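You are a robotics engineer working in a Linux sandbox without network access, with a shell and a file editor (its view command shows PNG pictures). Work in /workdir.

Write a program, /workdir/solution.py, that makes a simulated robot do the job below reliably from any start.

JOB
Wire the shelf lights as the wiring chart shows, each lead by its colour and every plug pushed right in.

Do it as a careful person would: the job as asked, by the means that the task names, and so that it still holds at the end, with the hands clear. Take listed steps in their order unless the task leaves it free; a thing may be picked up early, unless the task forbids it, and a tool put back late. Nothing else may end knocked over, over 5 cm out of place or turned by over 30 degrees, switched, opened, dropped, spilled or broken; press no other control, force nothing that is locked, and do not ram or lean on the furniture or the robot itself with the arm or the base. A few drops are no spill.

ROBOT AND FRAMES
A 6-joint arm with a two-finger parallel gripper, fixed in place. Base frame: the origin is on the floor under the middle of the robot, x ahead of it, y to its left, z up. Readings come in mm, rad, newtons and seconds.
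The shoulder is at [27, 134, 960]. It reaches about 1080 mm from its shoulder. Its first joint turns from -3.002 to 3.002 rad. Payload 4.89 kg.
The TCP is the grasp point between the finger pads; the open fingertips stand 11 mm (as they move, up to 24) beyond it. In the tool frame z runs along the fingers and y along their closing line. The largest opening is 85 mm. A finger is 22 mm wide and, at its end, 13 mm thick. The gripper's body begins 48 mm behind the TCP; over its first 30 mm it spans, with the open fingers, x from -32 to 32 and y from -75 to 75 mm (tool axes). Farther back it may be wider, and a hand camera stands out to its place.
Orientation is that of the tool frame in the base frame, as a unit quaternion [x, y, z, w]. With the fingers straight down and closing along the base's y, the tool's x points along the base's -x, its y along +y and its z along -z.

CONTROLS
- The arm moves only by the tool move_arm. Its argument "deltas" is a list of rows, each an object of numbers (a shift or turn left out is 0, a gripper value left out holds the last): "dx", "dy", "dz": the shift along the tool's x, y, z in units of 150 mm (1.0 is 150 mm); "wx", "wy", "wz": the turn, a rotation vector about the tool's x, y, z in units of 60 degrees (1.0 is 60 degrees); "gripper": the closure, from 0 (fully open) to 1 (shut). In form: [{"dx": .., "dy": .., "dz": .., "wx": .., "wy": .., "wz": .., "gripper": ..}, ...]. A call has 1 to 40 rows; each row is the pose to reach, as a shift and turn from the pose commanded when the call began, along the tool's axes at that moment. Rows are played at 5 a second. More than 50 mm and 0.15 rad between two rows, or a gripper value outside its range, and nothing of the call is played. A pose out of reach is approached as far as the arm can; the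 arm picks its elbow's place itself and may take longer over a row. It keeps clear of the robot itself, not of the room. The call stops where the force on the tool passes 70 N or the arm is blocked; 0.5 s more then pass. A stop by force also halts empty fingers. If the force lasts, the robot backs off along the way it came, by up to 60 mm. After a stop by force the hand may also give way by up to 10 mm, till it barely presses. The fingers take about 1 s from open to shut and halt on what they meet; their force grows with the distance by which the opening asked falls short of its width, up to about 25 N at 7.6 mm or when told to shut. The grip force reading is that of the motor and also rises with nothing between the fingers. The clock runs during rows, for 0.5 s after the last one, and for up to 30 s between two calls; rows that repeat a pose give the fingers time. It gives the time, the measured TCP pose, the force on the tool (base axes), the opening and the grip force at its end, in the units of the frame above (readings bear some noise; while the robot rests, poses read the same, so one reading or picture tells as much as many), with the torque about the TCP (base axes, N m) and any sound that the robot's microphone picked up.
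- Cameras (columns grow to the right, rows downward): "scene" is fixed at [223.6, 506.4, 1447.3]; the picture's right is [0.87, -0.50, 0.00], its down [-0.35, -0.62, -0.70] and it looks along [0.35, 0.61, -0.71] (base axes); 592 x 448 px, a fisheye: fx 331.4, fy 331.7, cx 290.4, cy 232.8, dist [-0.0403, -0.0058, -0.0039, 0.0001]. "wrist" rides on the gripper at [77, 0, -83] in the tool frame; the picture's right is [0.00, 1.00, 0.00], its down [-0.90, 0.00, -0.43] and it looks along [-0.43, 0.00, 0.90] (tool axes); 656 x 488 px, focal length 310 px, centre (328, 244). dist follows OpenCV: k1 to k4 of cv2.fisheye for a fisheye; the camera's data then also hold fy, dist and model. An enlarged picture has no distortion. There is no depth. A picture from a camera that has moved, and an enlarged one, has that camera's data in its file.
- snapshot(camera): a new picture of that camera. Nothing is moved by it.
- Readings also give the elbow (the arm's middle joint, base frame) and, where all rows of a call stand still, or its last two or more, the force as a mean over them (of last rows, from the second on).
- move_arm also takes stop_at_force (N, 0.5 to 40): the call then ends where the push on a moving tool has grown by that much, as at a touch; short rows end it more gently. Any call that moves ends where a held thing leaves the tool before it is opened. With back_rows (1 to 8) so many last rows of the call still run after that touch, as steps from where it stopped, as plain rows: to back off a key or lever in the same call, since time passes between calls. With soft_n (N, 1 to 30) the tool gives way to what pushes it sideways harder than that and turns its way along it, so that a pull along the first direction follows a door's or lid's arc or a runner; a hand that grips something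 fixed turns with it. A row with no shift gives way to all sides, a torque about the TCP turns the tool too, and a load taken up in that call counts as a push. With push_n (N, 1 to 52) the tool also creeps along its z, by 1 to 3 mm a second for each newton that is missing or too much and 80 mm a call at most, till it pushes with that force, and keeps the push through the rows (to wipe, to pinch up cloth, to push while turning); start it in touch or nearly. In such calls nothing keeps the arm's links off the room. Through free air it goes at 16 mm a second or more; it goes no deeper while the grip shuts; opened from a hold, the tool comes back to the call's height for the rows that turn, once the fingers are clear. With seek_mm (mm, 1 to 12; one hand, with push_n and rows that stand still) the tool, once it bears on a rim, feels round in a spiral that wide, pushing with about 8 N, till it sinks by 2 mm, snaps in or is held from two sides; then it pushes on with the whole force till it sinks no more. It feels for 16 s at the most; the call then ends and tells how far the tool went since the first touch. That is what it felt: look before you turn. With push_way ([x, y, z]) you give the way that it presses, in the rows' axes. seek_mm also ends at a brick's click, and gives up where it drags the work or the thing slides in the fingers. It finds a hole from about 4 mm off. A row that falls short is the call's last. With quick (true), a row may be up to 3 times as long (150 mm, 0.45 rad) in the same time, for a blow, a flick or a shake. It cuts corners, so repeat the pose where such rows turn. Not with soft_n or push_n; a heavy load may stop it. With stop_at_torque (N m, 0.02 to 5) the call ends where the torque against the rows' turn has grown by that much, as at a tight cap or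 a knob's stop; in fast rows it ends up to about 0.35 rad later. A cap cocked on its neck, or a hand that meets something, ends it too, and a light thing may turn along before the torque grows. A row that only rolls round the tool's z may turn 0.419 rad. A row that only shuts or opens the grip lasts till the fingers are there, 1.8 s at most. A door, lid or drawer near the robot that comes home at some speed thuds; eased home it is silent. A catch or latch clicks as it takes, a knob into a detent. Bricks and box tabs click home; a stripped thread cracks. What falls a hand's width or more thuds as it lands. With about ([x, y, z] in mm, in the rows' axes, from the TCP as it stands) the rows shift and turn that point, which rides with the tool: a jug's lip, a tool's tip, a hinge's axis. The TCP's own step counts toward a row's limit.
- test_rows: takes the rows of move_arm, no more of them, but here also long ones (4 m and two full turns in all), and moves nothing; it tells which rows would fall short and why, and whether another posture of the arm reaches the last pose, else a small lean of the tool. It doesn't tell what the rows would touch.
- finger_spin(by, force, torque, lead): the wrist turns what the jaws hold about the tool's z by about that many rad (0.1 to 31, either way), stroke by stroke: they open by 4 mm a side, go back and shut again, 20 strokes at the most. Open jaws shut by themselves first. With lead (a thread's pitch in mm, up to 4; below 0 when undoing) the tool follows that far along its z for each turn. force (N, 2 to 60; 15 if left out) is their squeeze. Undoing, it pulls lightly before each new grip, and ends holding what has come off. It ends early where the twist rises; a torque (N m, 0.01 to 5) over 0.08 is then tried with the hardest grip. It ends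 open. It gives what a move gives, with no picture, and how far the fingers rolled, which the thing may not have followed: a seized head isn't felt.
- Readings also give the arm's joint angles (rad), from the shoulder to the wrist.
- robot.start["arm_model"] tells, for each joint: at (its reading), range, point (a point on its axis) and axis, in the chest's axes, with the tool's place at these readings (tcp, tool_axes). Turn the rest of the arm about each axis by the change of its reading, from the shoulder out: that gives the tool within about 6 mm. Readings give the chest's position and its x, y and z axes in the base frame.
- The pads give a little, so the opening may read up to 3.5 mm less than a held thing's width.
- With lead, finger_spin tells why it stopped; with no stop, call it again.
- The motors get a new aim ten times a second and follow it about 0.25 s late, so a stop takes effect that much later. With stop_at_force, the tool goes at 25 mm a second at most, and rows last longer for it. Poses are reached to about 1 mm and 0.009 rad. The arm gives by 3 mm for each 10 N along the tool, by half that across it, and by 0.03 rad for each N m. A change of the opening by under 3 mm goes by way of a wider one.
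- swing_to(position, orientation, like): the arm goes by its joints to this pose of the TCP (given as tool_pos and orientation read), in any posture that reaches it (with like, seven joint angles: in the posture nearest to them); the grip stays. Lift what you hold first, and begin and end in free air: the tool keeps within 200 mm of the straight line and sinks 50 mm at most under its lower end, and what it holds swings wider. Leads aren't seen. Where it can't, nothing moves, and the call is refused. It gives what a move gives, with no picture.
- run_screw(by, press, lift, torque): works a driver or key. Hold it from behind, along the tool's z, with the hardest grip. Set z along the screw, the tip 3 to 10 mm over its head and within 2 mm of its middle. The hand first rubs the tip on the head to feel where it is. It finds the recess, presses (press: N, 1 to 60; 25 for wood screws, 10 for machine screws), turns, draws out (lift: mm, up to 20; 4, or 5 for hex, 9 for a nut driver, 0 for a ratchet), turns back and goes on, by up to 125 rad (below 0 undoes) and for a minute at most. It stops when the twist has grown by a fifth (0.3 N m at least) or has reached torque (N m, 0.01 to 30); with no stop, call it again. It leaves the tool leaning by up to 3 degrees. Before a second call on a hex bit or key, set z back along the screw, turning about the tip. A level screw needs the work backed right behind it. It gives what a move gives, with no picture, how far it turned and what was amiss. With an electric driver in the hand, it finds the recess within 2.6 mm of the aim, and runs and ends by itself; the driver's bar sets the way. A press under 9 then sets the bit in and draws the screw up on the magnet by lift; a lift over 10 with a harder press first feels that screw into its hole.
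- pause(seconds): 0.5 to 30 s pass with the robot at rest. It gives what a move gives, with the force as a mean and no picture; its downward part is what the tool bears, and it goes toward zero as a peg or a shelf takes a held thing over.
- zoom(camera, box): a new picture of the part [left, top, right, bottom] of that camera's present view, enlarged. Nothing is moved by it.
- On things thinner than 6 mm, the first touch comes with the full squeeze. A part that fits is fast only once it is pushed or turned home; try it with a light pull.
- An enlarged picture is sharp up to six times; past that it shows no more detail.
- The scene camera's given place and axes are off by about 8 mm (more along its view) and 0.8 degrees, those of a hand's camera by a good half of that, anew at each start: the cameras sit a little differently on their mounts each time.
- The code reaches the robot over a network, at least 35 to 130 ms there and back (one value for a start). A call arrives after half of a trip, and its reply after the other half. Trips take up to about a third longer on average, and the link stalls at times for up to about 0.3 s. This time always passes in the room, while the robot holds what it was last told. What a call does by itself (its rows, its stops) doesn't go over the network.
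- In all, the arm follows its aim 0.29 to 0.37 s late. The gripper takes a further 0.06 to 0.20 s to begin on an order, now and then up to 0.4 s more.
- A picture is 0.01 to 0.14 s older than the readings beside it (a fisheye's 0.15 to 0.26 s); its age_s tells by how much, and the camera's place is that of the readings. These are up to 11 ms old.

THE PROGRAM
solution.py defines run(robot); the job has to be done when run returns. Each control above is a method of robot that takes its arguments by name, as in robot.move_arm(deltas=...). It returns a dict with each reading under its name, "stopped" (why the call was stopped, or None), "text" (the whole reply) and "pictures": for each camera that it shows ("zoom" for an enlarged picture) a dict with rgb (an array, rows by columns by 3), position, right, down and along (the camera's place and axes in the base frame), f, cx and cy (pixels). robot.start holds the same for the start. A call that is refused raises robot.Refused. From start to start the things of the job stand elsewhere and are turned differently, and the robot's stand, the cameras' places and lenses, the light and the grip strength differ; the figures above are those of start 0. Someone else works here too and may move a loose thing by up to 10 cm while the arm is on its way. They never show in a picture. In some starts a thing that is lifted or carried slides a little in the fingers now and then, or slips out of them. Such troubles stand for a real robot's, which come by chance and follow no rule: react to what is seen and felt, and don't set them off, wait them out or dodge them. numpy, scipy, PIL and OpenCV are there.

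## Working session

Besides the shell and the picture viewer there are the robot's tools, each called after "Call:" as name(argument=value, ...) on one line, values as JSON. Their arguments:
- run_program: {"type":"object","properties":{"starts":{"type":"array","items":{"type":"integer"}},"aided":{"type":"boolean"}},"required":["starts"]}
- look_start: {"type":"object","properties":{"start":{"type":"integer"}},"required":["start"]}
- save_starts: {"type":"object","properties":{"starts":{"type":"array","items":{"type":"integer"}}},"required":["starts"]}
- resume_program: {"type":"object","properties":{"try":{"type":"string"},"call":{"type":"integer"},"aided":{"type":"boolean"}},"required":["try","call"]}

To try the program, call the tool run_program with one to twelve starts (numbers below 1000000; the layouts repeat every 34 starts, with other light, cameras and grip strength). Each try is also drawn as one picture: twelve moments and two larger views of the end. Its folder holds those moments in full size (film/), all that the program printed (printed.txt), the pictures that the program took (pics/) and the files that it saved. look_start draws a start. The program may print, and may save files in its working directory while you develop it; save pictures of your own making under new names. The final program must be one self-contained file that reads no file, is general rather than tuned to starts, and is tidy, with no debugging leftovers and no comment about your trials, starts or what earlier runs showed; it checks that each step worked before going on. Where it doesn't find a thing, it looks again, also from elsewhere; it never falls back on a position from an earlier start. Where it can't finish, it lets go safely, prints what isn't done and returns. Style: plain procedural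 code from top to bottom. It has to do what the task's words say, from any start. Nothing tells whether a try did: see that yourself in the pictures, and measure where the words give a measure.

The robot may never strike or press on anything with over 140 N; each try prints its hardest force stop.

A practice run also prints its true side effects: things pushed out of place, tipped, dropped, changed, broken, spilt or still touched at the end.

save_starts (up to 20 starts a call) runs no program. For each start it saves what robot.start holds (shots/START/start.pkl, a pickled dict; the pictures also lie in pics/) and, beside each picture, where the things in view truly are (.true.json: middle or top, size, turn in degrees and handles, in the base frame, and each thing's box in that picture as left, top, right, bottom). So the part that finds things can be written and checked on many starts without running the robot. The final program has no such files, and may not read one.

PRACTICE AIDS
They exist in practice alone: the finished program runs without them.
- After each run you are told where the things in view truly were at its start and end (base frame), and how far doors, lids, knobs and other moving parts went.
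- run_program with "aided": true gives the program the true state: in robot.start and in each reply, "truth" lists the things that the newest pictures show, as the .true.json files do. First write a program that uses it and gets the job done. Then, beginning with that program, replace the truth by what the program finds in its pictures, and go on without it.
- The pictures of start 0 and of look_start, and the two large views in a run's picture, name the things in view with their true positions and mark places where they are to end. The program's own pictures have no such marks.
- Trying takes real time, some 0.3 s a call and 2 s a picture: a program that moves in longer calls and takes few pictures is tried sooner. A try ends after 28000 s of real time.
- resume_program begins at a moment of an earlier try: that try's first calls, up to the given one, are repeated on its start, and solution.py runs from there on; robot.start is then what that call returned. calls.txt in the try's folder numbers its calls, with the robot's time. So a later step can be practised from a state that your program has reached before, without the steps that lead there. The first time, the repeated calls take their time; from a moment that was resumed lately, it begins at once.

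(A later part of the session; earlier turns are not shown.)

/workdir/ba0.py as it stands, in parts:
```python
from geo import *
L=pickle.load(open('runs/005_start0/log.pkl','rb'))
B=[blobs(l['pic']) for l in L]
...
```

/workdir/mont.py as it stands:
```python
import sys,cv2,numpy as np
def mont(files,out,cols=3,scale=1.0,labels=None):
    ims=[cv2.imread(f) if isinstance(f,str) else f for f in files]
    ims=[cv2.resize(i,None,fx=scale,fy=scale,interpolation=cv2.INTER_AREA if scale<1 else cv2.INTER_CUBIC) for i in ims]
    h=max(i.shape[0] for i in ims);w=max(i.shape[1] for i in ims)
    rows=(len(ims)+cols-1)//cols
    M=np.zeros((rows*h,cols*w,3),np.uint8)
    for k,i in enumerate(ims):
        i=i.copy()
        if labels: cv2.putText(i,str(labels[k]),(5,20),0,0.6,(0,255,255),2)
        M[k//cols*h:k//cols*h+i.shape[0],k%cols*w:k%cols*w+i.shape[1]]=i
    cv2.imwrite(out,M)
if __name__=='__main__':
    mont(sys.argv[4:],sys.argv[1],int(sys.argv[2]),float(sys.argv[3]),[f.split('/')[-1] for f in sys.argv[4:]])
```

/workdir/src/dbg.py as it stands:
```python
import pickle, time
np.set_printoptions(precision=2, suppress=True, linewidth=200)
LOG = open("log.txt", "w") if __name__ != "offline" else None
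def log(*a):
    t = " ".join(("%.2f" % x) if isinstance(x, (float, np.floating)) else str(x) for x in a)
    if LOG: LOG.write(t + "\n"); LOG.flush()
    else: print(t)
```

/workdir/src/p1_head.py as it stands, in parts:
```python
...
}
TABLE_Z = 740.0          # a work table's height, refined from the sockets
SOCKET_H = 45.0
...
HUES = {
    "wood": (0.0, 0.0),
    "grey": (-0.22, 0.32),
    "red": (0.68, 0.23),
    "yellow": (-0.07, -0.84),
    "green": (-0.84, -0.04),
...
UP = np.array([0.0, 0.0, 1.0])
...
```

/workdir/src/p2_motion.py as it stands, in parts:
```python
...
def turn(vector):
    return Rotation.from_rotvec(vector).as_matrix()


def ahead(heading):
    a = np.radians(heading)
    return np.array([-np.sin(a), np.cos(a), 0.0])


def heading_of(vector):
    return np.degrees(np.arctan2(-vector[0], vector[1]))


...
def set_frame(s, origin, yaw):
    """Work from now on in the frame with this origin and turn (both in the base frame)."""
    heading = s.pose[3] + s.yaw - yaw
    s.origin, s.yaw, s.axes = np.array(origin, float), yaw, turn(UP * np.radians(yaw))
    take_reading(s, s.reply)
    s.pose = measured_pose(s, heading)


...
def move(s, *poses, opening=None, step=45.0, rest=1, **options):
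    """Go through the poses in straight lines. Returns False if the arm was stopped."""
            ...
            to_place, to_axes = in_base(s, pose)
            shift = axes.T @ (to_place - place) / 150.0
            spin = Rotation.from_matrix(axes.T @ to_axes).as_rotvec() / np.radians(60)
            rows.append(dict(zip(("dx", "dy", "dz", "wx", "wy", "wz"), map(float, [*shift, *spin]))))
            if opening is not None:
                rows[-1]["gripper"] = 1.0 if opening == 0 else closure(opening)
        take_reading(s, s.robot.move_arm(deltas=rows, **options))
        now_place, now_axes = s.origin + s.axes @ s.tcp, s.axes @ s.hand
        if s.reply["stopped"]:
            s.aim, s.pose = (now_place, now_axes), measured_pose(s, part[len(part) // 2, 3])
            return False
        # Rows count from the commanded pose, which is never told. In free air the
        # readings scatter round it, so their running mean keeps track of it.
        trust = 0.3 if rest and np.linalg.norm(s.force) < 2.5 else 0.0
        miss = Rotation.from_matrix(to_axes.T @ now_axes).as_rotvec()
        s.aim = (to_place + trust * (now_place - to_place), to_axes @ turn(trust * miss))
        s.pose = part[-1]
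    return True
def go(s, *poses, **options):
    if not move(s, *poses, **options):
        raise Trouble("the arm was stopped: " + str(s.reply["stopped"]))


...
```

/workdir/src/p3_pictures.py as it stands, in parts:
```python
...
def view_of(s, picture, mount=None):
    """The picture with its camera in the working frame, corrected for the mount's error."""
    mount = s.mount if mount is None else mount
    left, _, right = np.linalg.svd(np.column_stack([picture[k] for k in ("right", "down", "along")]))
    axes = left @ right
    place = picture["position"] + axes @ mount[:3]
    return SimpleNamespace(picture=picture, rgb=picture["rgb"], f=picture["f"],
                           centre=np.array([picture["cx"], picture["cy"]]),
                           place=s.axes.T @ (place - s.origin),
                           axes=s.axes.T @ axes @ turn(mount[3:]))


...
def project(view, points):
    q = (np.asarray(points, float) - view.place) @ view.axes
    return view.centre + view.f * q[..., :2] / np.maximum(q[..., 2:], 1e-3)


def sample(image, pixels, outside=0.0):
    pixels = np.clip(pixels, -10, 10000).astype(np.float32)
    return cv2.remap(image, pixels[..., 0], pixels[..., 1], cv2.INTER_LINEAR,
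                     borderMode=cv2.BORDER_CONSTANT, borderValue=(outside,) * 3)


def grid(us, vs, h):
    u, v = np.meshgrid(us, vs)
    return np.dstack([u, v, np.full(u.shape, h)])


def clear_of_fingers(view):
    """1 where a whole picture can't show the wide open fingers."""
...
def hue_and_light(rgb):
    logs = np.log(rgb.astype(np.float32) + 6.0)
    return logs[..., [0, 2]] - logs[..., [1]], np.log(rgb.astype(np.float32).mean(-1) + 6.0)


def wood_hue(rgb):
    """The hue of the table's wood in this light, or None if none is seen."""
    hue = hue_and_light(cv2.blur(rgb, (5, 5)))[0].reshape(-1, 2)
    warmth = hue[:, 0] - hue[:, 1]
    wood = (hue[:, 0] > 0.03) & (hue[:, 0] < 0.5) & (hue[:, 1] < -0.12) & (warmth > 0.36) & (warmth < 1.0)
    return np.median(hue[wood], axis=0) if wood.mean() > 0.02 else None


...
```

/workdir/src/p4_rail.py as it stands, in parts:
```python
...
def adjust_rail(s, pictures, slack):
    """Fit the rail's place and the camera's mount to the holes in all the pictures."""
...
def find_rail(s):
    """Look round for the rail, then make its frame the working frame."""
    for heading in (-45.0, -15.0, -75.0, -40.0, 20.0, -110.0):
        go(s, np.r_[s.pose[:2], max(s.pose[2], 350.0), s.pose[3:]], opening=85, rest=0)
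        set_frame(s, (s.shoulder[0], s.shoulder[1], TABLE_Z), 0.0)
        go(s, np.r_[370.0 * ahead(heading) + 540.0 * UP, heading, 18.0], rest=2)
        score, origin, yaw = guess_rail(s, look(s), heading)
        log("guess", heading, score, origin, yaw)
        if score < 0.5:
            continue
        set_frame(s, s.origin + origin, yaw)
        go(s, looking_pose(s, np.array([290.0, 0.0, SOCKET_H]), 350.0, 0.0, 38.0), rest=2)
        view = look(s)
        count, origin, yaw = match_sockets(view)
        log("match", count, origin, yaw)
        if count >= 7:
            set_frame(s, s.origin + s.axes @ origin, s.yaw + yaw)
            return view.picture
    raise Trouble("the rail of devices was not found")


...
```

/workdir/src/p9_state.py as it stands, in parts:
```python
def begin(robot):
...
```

View /workdir/runs/008_start30/film.png

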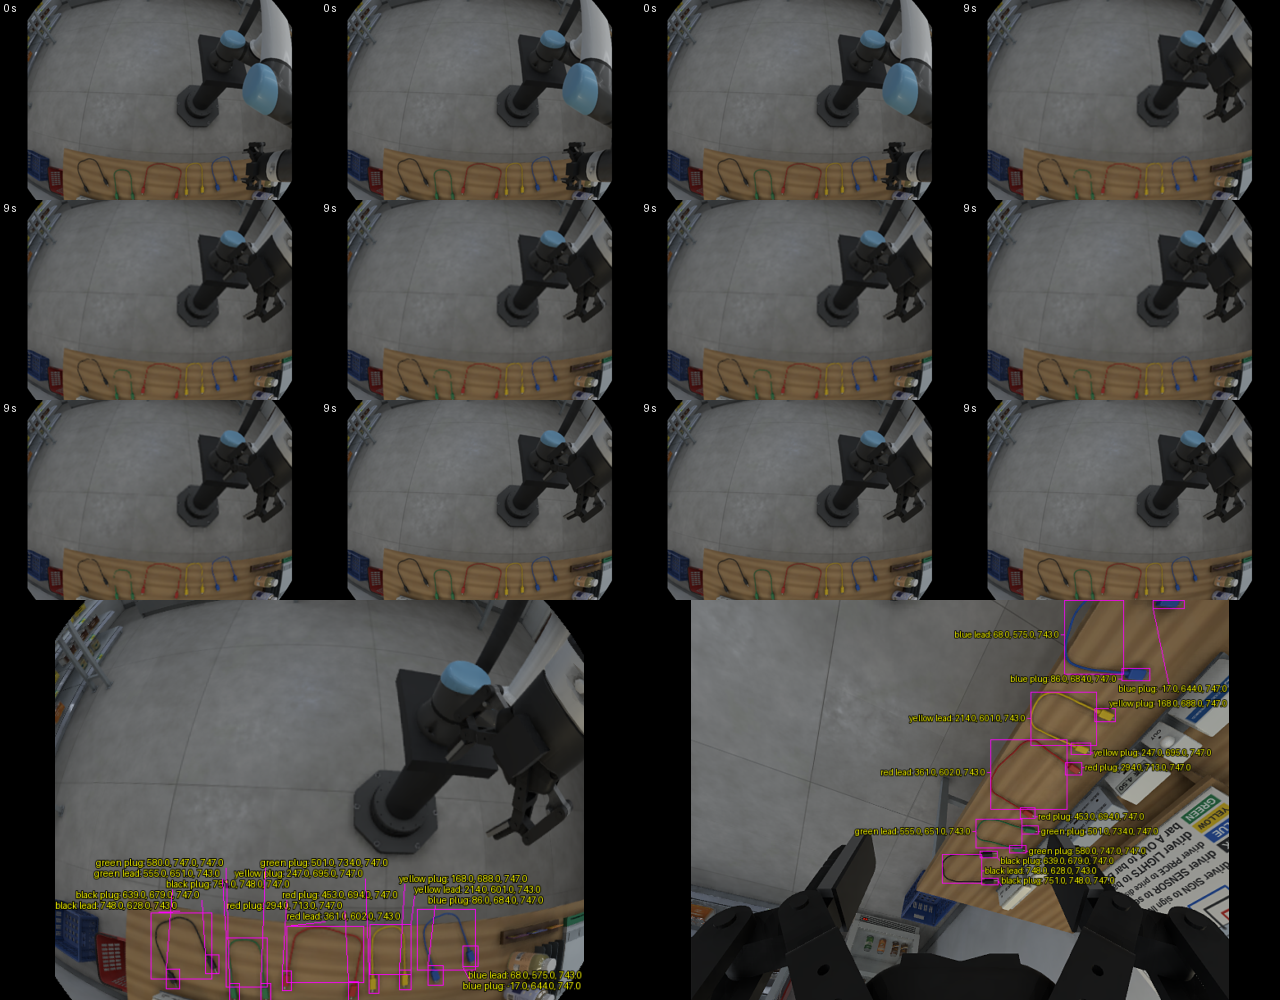

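```bash
cd /workdir; python3 - <<'E'
p='src/p2_motion.py'; t=open(p).read()
t=t.replace('''        if s.reply["stopped"]:
''','''        s.halt = s.reply["stopped"] or s.reply.get("out of reach, approached as far as the arm can")
        if s.halt:
''').replace('''str(s.reply["stopped"])''','''str(s.halt)''')
open(p,'w').write(t)
p='src/p4_rail.py'; t=open(p).read()
t=t.replace("go(s, np.r_[370.0 * ahead(heading) + 540.0 * UP, heading, 18.0], rest=2)","move(s, np.r_[450.0 * ahead(heading) + 480.0 * UP, heading, 10.0], rest=2)")
open(p,'w').write(t)
E
cat > src/p5_plugs.py <<'E'
# ---------------------------------------------------------------- seeing plugs
# A plug's pose is its body's middle and its axes (right, ahead to the pin, up).

def plug_at(centre, heading):
    return SimpleNamespace(centre=np.array(centre, float), axes=turn(UP * np.radians(heading)))


def plug_shape(colour):
    """Points on the rounded body and on the cable's sleeve, in the plug's own axes."""
    half = np.array([PLUGS[colour].width / 2, BODY / 2, THICK / 2]) - ROUNDING
    a, b = np.meshgrid(np.linspace(0, np.pi / 2, 5), np.linspace(0, np.pi / 2, 5))
    bulge = ROUNDING * np.dstack([np.cos(a) * np.cos(b), np.sin(a) * np.cos(b), np.sin(b)]).reshape(-1, 3)
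    body = np.vstack([(half + bulge) * (x, y, z) for x in (-1, 1) for y in (-1, 1) for z in (-1, 1)])
    ring = np.linspace(0, 2 * np.pi, 28, endpoint=False)
    sleeve = np.vstack([np.column_stack([r * np.cos(ring), np.full(28, y), r * np.sin(ring)])
                        for y, r in SLEEVE])
    return body, sleeve


def silhouette(view, colour, plug, spacing=1.0):
    """Points of the plug (own axes) on its outline in the view, and the outward normals."""
    parts = []
    for points in plug_shape(colour):
        pixels = project(view, plug.centre + points @ plug.axes.T).astype(np.float32)
        order = cv2.convexHull(pixels, returnPoints=False).ravel()
        parts.append((points[order], pixels[order]))
    scale = view.f / np.linalg.norm(plug.centre - view.place)
    found, normals = [], []
    for (points, pixels), (_, other) in zip(parts, parts[::-1]):
        sides = np.roll(pixels, -1, axis=0) - pixels
        lengths = np.linalg.norm(sides, axis=1) + 1e-9
        ends = np.cumsum(lengths)
        for at in np.arange(0.0, ends[-1], spacing * scale):
            k = np.searchsorted(ends, at)
            share = 1.0 - (ends[k] - at) / lengths[k]
            point = points[k] + share * (points[(k + 1) % len(points)] - points[k])
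            pixel = tuple(map(float, pixels[k] + share * sides[k]))
            if point[1] > SLEEVE[1][0] + 0.3 and cv2.pointPolygonTest(other, pixel, True) < -0.6 * scale:
                found.append(point)
                normals.append(np.array([sides[k, 1], -sides[k, 0]]) / lengths[k])
    return np.array(found), np.array(normals), scale


def lead_mask(s, rgb, colour):
    """From 0 to 1: how much each pixel looks like a lead of this colour."""
    hue, light = hue_and_light(cv2.GaussianBlur(rgb, (0, 0), 0.6))
    own = "grey" if colour == "black" else colour
    distances = {name: np.linalg.norm(hue - s.wood - np.float32(h), axis=-1) for name, h in HUES.items()}
    lead = np.min([d for name, d in distances.items() if name != own], axis=0) - distances[own]
    mask = np.clip(0.5 + lead / 0.3, 0, 1)
    if colour == "black":
        wood = distances["wood"] < 0.2
        level = np.median(light[wood]) if wood.mean() > 0.03 else np.percentile(light, 70)
        mask *= np.clip(0.5 + (level - 0.1 - light) / 0.2, 0, 1)
    return mask.astype(np.float32)


def edges_near(view, mask, pixels, normals, reach, scale):
    """Along each normal, the offset in pixels to where the plug ends, and whether it does."""
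    side = int(max(2, round(0.9 * scale)))
    offsets = np.arange(-int(reach) - side - 2, int(reach) + side + 3)
    lines = pixels[:, None] + offsets[None, :, None] * normals[:, None]
    inside = sample(mask, lines, 0.5)
    step = ndimage.correlate1d(inside, np.r_[np.ones(side), 0, -np.ones(side)] / side, axis=1)
    step[:, np.abs(offsets) > reach] = -1.0
    best = np.argmax(step - 0.15 * np.abs(offsets) / reach, axis=1)
    colours = np.sqrt(sample(view.rgb.astype(np.float32), lines))
    slope = np.linalg.norm(np.gradient(colours, axis=1), axis=2) ** 2
    slope *= np.abs(offsets[None] - offsets[best, None]) <= min(side, 2)
    return slope @ offsets / (slope.sum(1) + 1e-6), step[np.arange(len(best)), best] > 0.5


def fit_plug(s, views, colour, guess, spread, reaches=(5.0, 3.0, 1.5, 0.8, 0.6), hidden=None):
    """Fit the plug's outline to the views. spread is the doubt in the guess (3 x mm, 3 x deg).

    Returns the pose, with .seen (the outline's share that fits) and .error (mm).
    """
    masks = [lead_mask(s, view.rgb, colour) for view in views]

    def posed(x):
        return SimpleNamespace(centre=guess.centre + guess.axes @ x[:3],
                               axes=guess.axes @ turn(np.radians(x[3:])))

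    def misses(x):
        plug = posed(x)
        return np.concatenate([((project(view, plug.centre + points @ plug.axes.T) - edges) * normals).sum(1) / scale
                               for view, points, normals, edges, scale in matches] + [0.3 * x / spread])

    x = np.zeros(6)
    for reach in reaches:
        plug, matches, total = posed(x), [], 0
        for view, mask in zip(views, masks):
            points, normals, scale = silhouette(view, colour, plug)
            pixels = project(view, plug.centre + points @ plug.axes.T)
            offsets, good = edges_near(view, mask, pixels, normals, max(2.0, reach * scale), scale)
            shown = np.ones(len(points), bool)
            if hidden is not None:
                shown = sample(hidden, pixels + 0.5 * scale * normals) < 0.5
            good &= shown
            total += shown.sum()
            matches.append((view, points[good], normals[good], (pixels + offsets[:, None] * normals)[good], scale))
        fit = least_squares(misses, x, loss="cauchy", f_scale=reach / 2, max_nfev=12)
        x = fit.x
    plug, errors = posed(x), np.abs(fit.fun[:-6])
    plug.seen = (errors < max(0.4, reaches[-1] / 2)).sum() / max(total, 1)
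    plug.error = np.median(errors) if len(errors) else np.inf
    log_fit(views, matches, plug, colour)
    return plug


def find_plugs(s, view, colour, h=THICK / 2):
    """All that looks like a loose plug of this colour in the view, each with a .score."""
    mask = lead_mask(s, view.rgb, colour)
    shown = clear_of_fingers(view) if view.f < 400 else 1.0
    us, vs = np.arange(-260.0, 900.0), np.arange(-420.0, 0.0)
    above = sample(mask * shown, project(view, grid(us, vs, h))) > 0.5
    if colour == "black":
        above &= (vs[:, None] > s.table_edge) & (vs[:, None] < -9) & (us < s.table_end)
    depth = ndimage.distance_transform_edt(ndimage.binary_closing(above, iterations=1))
    labels, count = ndimage.label(depth > 4.5)
    plugs = []
    for k in range(1, count + 1):
        rows, columns = np.nonzero(labels == k)
        if len(rows) < 12 or len(rows) > 1500 or depth[rows, columns].max() > 18:
            continue
        middle = np.array([us[columns].mean(), vs[rows].mean(), h])
        best = None
        for heading in np.arange(-180.0, 180.0, 10.0):
            plug = plug_at(middle, heading)
            points, normals, scale = silhouette(view, colour, plug, 2.5)
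            pixels = project(view, middle + points @ plug.axes.T)
            probes = project(view, middle + np.outer([-20, -25, -29, 21, 25, 29], plug.axes[:, 1]))
            shifts = grid(np.arange(-9.0, 9.1, 1.5), np.arange(-9.0, 9.1, 1.5), 0.0).reshape(-1, 3)
            moved = (project(view, middle + shifts) - project(view, middle))[:, None]
            gap = max(1.3, 1.8 * scale) * normals
            score = (0.7 * (sample(mask, pixels - gap + moved) - sample(mask, pixels + gap + moved, 0.5)).mean(1)
                     + sample(mask, probes + moved) @ np.repeat([0.1, -0.1], 3))
            if best is None or score.max() > best.score:
                best = plug_at(middle + shifts[np.argmax(score)], heading)
                best.score = score.max()
        plugs.append(best)
    return plugs


E
python3 - <<'E'
p='/workdir/src/p1_head.py'; t=open(p).read()
t=t.replace('''TABLE_Z = 740.0''','''# The plugs: a rounded box with a pin in front and a sleeve for the cable behind.
PLUGS = {
    "red": SimpleNamespace(width=15.0, pin=10.0),
    "black": SimpleNamespace(width=15.0, pin=14.0),
    "blue": SimpleNamespace(width=18.0, pin=9.0),
    "yellow": SimpleNamespace(width=15.0, pin=10.0),
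    "green": SimpleNamespace(width=15.0, pin=10.0),
}
BODY, THICK, ROUNDING = 30.0, 15.0, 2.0
SLEEVE = ((-15.0, 4.4), (-25.0, 3.0))    # (place along the plug, radius)

TABLE_Z = 740.0''')
open(p,'w').write(t)
E
cat >> src/dbg.py <<'E'
FITS = []
def log_fit(views, matches, plug, colour):
    ims = []
    for view, points, normals, edges, scale in matches:
        im = view.rgb[..., ::-1].copy()
        P, _, _ = silhouette(view, colour, plug, 0.5)
        for q in project(view, plug.centre + P @ plug.axes.T):
            cv2.circle(im, tuple(np.int32(np.round(np.clip(q, -999, 9999)))), 1, (255, 255, 255), -1)
        for q in edges:
            cv2.circle(im, tuple(np.int32(np.round(q))), 2, (255, 0, 255), -1)
        ims.append(cv2.rotate(im, cv2.ROTATE_180))
    FITS.append(ims)
    if LOG: cv2.imwrite("fit%03d.jpg" % len(FITS), ims[-1])
def desc(p):
    a = p.axes
    return "c=%s hd=%.1f pitch=%.1f roll=%.1f seen=%.2f err=%.2f sc=%.2f" % (p.centre, heading_of(a[:, 1]), np.degrees(np.arcsin(a[2, 1])), np.degrees(np.arcsin(a[2, 0])), getattr(p, "seen", -1), getattr(p, "error", -1), getattr(p, "score", -1))

E
cat > off.py <<'E'
import glob,sys,json
from mont import mont
src=''.join(open(f).read() for f in ['src/p1_head.py','src/dbg.py']+sorted(glob.glob('src/p[2-9]*.py')))
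_n=__name__; __name__='offline'; exec(compile(src,'sol','exec')); __name__=_n
def fake(origin,yaw,mount,start=0):
    class Rb: pass
    Rb.start=pickle.load(open(f'/workdir/shots/{start%34}/start.pkl','rb'))
    s=begin(Rb); s.mount=np.array(mount); set_frame(s,origin,yaw); s.table_edge=-250; s.table_end=800
    return s
def loadpic(f):
    d=json.load(open(f[:-4]+'.json')); d={k:(np.array(v) if isinstance(v,list) else v) for k,v in d.items()}
    d['rgb']=cv2.imread(f)[...,::-1].copy(); return d
E
cat > t.py <<'E'
from off import *
import off
x=pickle.load(open('ba0.pkl','rb')); s=fake([35.63,747.46,740],0.0,x[:6])
L=pickle.load(open('runs/006_start0/log.pkl','rb'))
s.wood=wood_hue(L[0]['pic']['rgb']); print(s.wood)
V=[view_of(s,l['pic']) for l in L]
for col,P,h,idx in (('blue',[26,640,747.5],2,(1,3)),('black',[600,561,747.5],-23,(5,7)),('yellow',[175,600,747.5],-29,(9,11)),('red',[310,690,747.5],-3,(14,16))):
    g=plug_at(P-s.origin,h)
    t=time.time();p=fit_plug(s,[V[i] for i in idx],col,g,np.array([5,5,3,10,10,10.])); print(col,desc(p),time.time()-t)
    for i in idx:
        q=fit_plug(s,[V[i]],col,g,np.array([5,5,3,10,10,10.])); print('   ',desc(q)); FITS.pop()
        print('      find',[desc(q) for q in find_plugs(s,V[i],col)])
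q=fit_plug(s,[V[18]],'red',p,np.array([1,4,4,10,1,1.])); print(desc(q),L[18]['p']-s.origin)
p.centre=p.centre+L[20]['p']-L[18]['p']
q=fit_plug(s,[V[20]],'red',p,np.array([1,4,4,10,1,1.])); print(desc(q),L[20]['p']-s.origin)
mont([i for f in FITS for i in f],'v/a.png',4,0.75)
E
python3 t.py
```

```text
[ 0.16 -0.32]
blue c=[  -9.34 -107.32    7.72] hd=2.8 pitch=-2.5 roll=-3.3 seen=0.72 err=0.10 sc=-1.00 0.35949277877807617
    c=[  -9.06 -106.78    6.25] hd=2.2 pitch=1.6 roll=-0.1 seen=0.97 err=0.05 sc=-1.00
      find ['c=[  -9.04 -107.14    7.5 ] hd=-0.0 pitch=0.0 roll=0.0 seen=-1.00 err=-1.00 sc=1.00']
    c=[ -12.3  -106.57    5.85] hd=1.1 pitch=1.2 roll=6.7 seen=1.00 err=0.06 sc=-1.00
      find ['c=[ -10.14 -107.52    7.5 ] hd=-0.0 pitch=0.0 roll=0.0 seen=-1.00 err=-1.00 sc=1.00']
black c=[ 563.16 -187.48    7.61] hd=-19.5 pitch=-3.7 roll=-24.5 seen=0.59 err=0.12 sc=-1.00 0.2964041233062744
    c=[ 564.8  -187.3     3.46] hd=-23.3 pitch=-0.4 roll=0.1 seen=0.98 err=0.05 sc=-1.00
      find ['c=[ 564.46 -186.63    7.5 ] hd=-20.0 pitch=0.0 roll=0.0 seen=-1.00 err=-1.00 sc=0.97']
    c=[ 560.88 -185.28    5.33] hd=-25.8 pitch=3.0 roll=15.3 seen=0.90 err=0.09 sc=-1.00
      find ['c=[ 561.45 -187.22    7.5 ] hd=-20.0 pitch=0.0 roll=0.0 seen=-1.00 err=-1.00 sc=0.96']
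yellow c=[ 139.46 -147.07    7.91] hd=-28.2 pitch=-1.7 roll=-3.6 seen=0.75 err=0.11 sc=-1.00 0.28024911880493164
    c=[ 139.98 -146.79    5.98] hd=-28.8 pitch=-0.1 roll=-0.2 seen=0.98 err=0.05 sc=-1.00
      find ['c=[ 139.56 -147.76    7.5 ] hd=-30.0 pitch=0.0 roll=0.0 seen=-1.00 err=-1.00 sc=1.00']
    c=[ 137.5  -144.81    5.88] hd=-29.8 pitch=1.0 roll=9.5 seen=0.97 err=0.06 sc=-1.00
      find ['c=[ 139.1  -146.62    7.5 ] hd=-30.0 pitch=0.0 roll=0.0 seen=-1.00 err=-1.00 sc=1.00']
red c=[274.99 -55.75   7.66] hd=-3.2 pitch=-3.4 roll=-0.4 seen=0.89 err=0.08 sc=-1.00 0.22802948951721191
    c=[275.06 -55.19   6.98] hd=-3.2 pitch=-3.6 roll=-0.1 seen=1.00 err=0.05 sc=-1.00
      find ['c=[275.07 -56.17   7.5 ] hd=-0.0 pitch=0.0 roll=0.0 seen=-1.00 err=-1.00 sc=0.90']
    c=[275.05 -54.82   7.33] hd=-3.4 pitch=-2.0 roll=-0.3 seen=0.96 err=0.08 sc=-1.00
      find ['c=[275.09 -54.32   7.5 ] hd=-0.0 pitch=0.0 roll=0.0 seen=-1.00 err=-1.00 sc=0.79']
c=[275.91 -55.52   8.03] hd=-3.0 pitch=-2.6 roll=-0.3 seen=0.77 err=0.14 sc=-1.00 [274.77 -65.16  26.8 ]
c=[274.31 -54.64  38.36] hd=-2.8 pitch=-2.8 roll=-0.4 seen=0.81 err=0.13 sc=-1.00 [272.77 -64.16  57.1 ]
```

View /workdir/v/a.png

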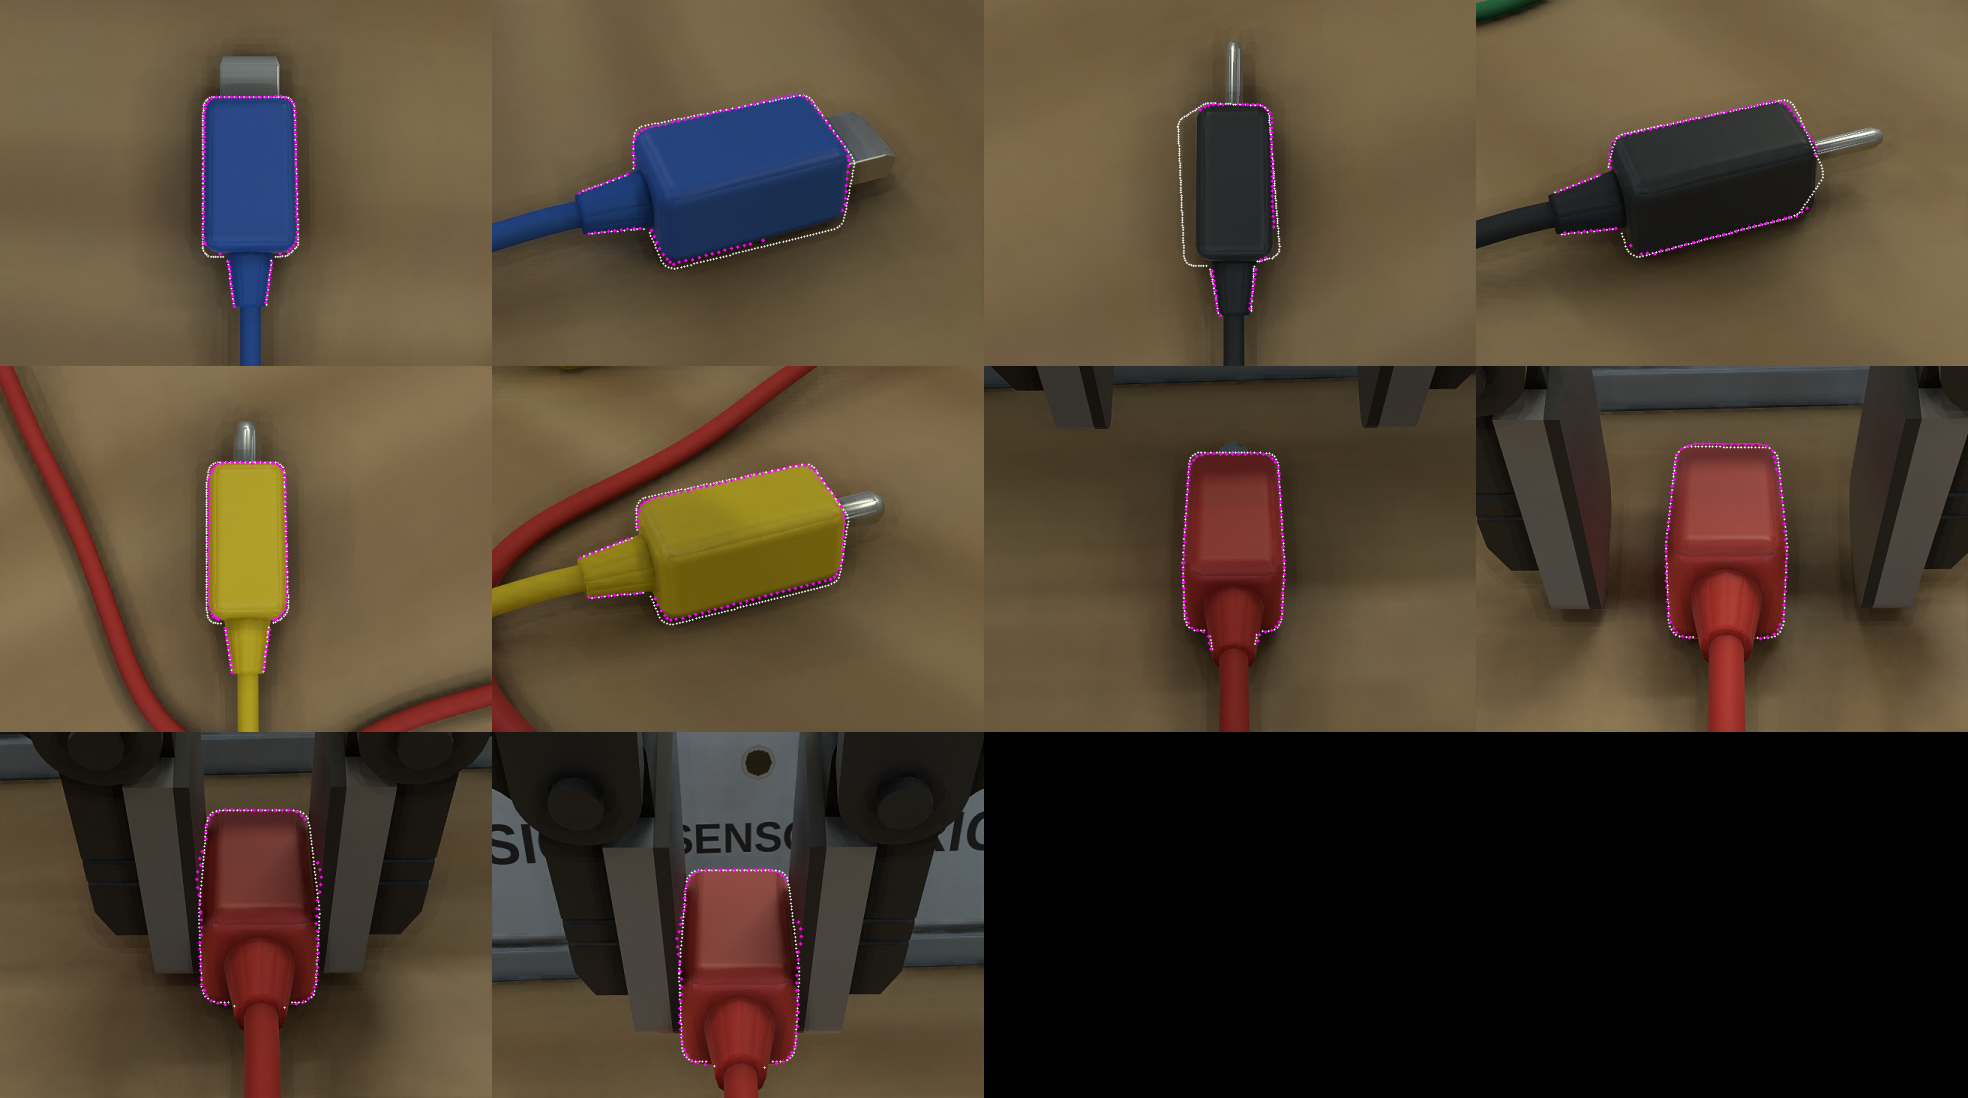

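```bash
cd /workdir; cat > t.py <<'E'
from off import *
import off
L=pickle.load(open('runs/006_start0/log.pkl','rb'))
for i in (0,4,8,13,17):
    a,b=L[i]['pic'],L[i+1]['pic']; k=b['f']/a['f']
    r=[]
    for o in (0,0.5):
        gx,gy=np.meshgrid(np.arange(656.),np.arange(488.))
        px=np.dstack([(gx+o-b['cx'])/k+a['cx']-o,(gy+o-b['cy'])/k+a['cy']-o])
        A=sample(a['rgb'][...,0].astype(np.float32),px); B=cv2.GaussianBlur(b['rgb'][...,0].astype(np.float32),(0,0),2)
        W=np.eye(2,3,dtype=np.float32); cv2.findTransformECC(A,B,W,cv2.MOTION_TRANSLATION); r.append(W[:,2].copy())
    print(k,r)
E
python3 t.py; sed -i 's/centre=np.array(\[picture\["cx"\], picture\["cy"\]\]),/centre=np.array([picture["cx"], picture["cy"]]) - 0.5,/' src/p3_pictures.py
cat > t.py <<'E'
from off import *
import off
x=pickle.load(open('ba0.pkl','rb')); s=fake([35.63,747.46,740],0.0,x[:6])
L=pickle.load(open('runs/005_start0/log.pkl','rb'))
P=[L[i]['pic'] for i in (1,3,4,5,6,7,8,9,10,11,12,13,14,17,18)]
for k in range(2): print(adjust_rail(s,P,3.0),s.origin,s.yaw,s.mount[:3],s.mount[3:]*1000)
L=pickle.load(open('runs/006_start0/log.pkl','rb'))
s.wood=wood_hue(L[0]['pic']['rgb'])
V=[view_of(s,l['pic']) for l in L]
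for col,P,h,idx in (('blue',[26,640,747.5],2,(1,3)),('black',[600,561,747.5],-23,(5,7)),('yellow',[175,600,747.5],-29,(9,11)),('red',[310,690,747.5],-3,(14,16))):
    g=plug_at(P-s.origin,h); off.PLUGS[col].width=18 if col=='blue' else 15; off.BODY=30;off.THICK=15;off.ROUNDING=2;off.SLEEVE=((-15.0, 4.4), (-25.0, 3.0))
    p=fit_plug(s,[V[i] for i in idx],col,g,np.array([5,5,.3,.1,.1,10.]))
    z=np.r_[p.centre,heading_of(p.axes[:,1]),0,0,off.PLUGS[col].width,30,15,2,4.4,3.0]
    def setz(z):
        off.PLUGS[col].width,off.BODY,off.THICK,off.ROUNDING=z[6:10]; off.SLEEVE=((-z[7]/2,z[10]),(-z[7]/2-10,z[11]))
        q=plug_at(z[:3],z[3]); q.axes=q.axes@turn(np.radians([z[4],z[5],0])); return q
    for it in range(3):
        q=setz(z); E=[]
        for i in idx:
            pts,n,sc=silhouette(V[i],col,q,0.5); px=project(V[i],q.centre+pts@q.axes.T)
            o,gd=edges_near(V[i],lead_mask(s,V[i].rgb,col),px,n,1.2*sc,sc); E.append(((px+o[:,None]*n)[gd],sc))
        def res(z):
            q=setz(z); r=[]
            for i,(e,sc) in zip(idx,E):
                H=[cv2.convexHull(project(V[i],q.centre+p@q.axes.T).astype(np.float32)) for p in plug_shape(col)]
                r+=[max(cv2.pointPolygonTest(h,tuple(map(float,k)),True) for h in H)/sc for k in e]
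            return np.r_[r,z[4:6]*.1]
        f=least_squares(res,z,loss='soft_l1',f_scale=0.1,diff_step=None,jac=lambda z:np.column_stack([(res(z+d)-res(z-d))/0.06 for d in np.eye(12)*0.03])); z=f.x
    print(col,z,np.median(np.abs(f.fun)))
E
python3 t.py
```

```text
4.0 [array([0.57, 1.43], dtype=float32), array([-0.91,  0.01], dtype=float32)]
4.0 [array([1.01, 2.18], dtype=float32), array([-0.4 ,  0.68], dtype=float32)]
4.0 [array([0.6 , 1.32], dtype=float32), array([-0.89, -0.19], dtype=float32)]
4.0 [array([ 0.53, -0.19], dtype=float32), array([-0.92, -1.56], dtype=float32)]
4.0 [array([ 1.44, -0.07], dtype=float32), array([-0.07, -1.52], dtype=float32)]
(101, np.float64(0.22493337552644604)) [ 35.87 747.41 740.13] 0.004499768473051399 [ 0.43 -0.26 -1.  ] [ 1.23 -2.47  5.07]
(100, np.float64(0.22628339462794844)) [ 35.87 747.41 740.13] 0.004611178195894313 [ 0.43 -0.26 -1.  ] [ 1.22 -2.47  5.07]
blue [  -9.1  -107.21    8.61    2.26   -0.15    0.87   17.93   29.99   14.77    3.16    4.43    2.92] 0.031142880624632135
black [ 564.38 -188.09    9.09  -23.21    0.26    0.52   14.67   29.62   14.37    2.97    4.38    2.94] 0.029631770731853673
yellow [ 139.79 -147.2     8.59  -28.89    0.07   -0.09   14.96   29.93   14.86    3.04    4.47    2.94] 0.02314029094964805
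red [274.92 -57.44   8.6   -3.24  -0.6    0.32  14.92  29.79  15.17   3.07   4.57   3.03] 0.027643373264965847
```

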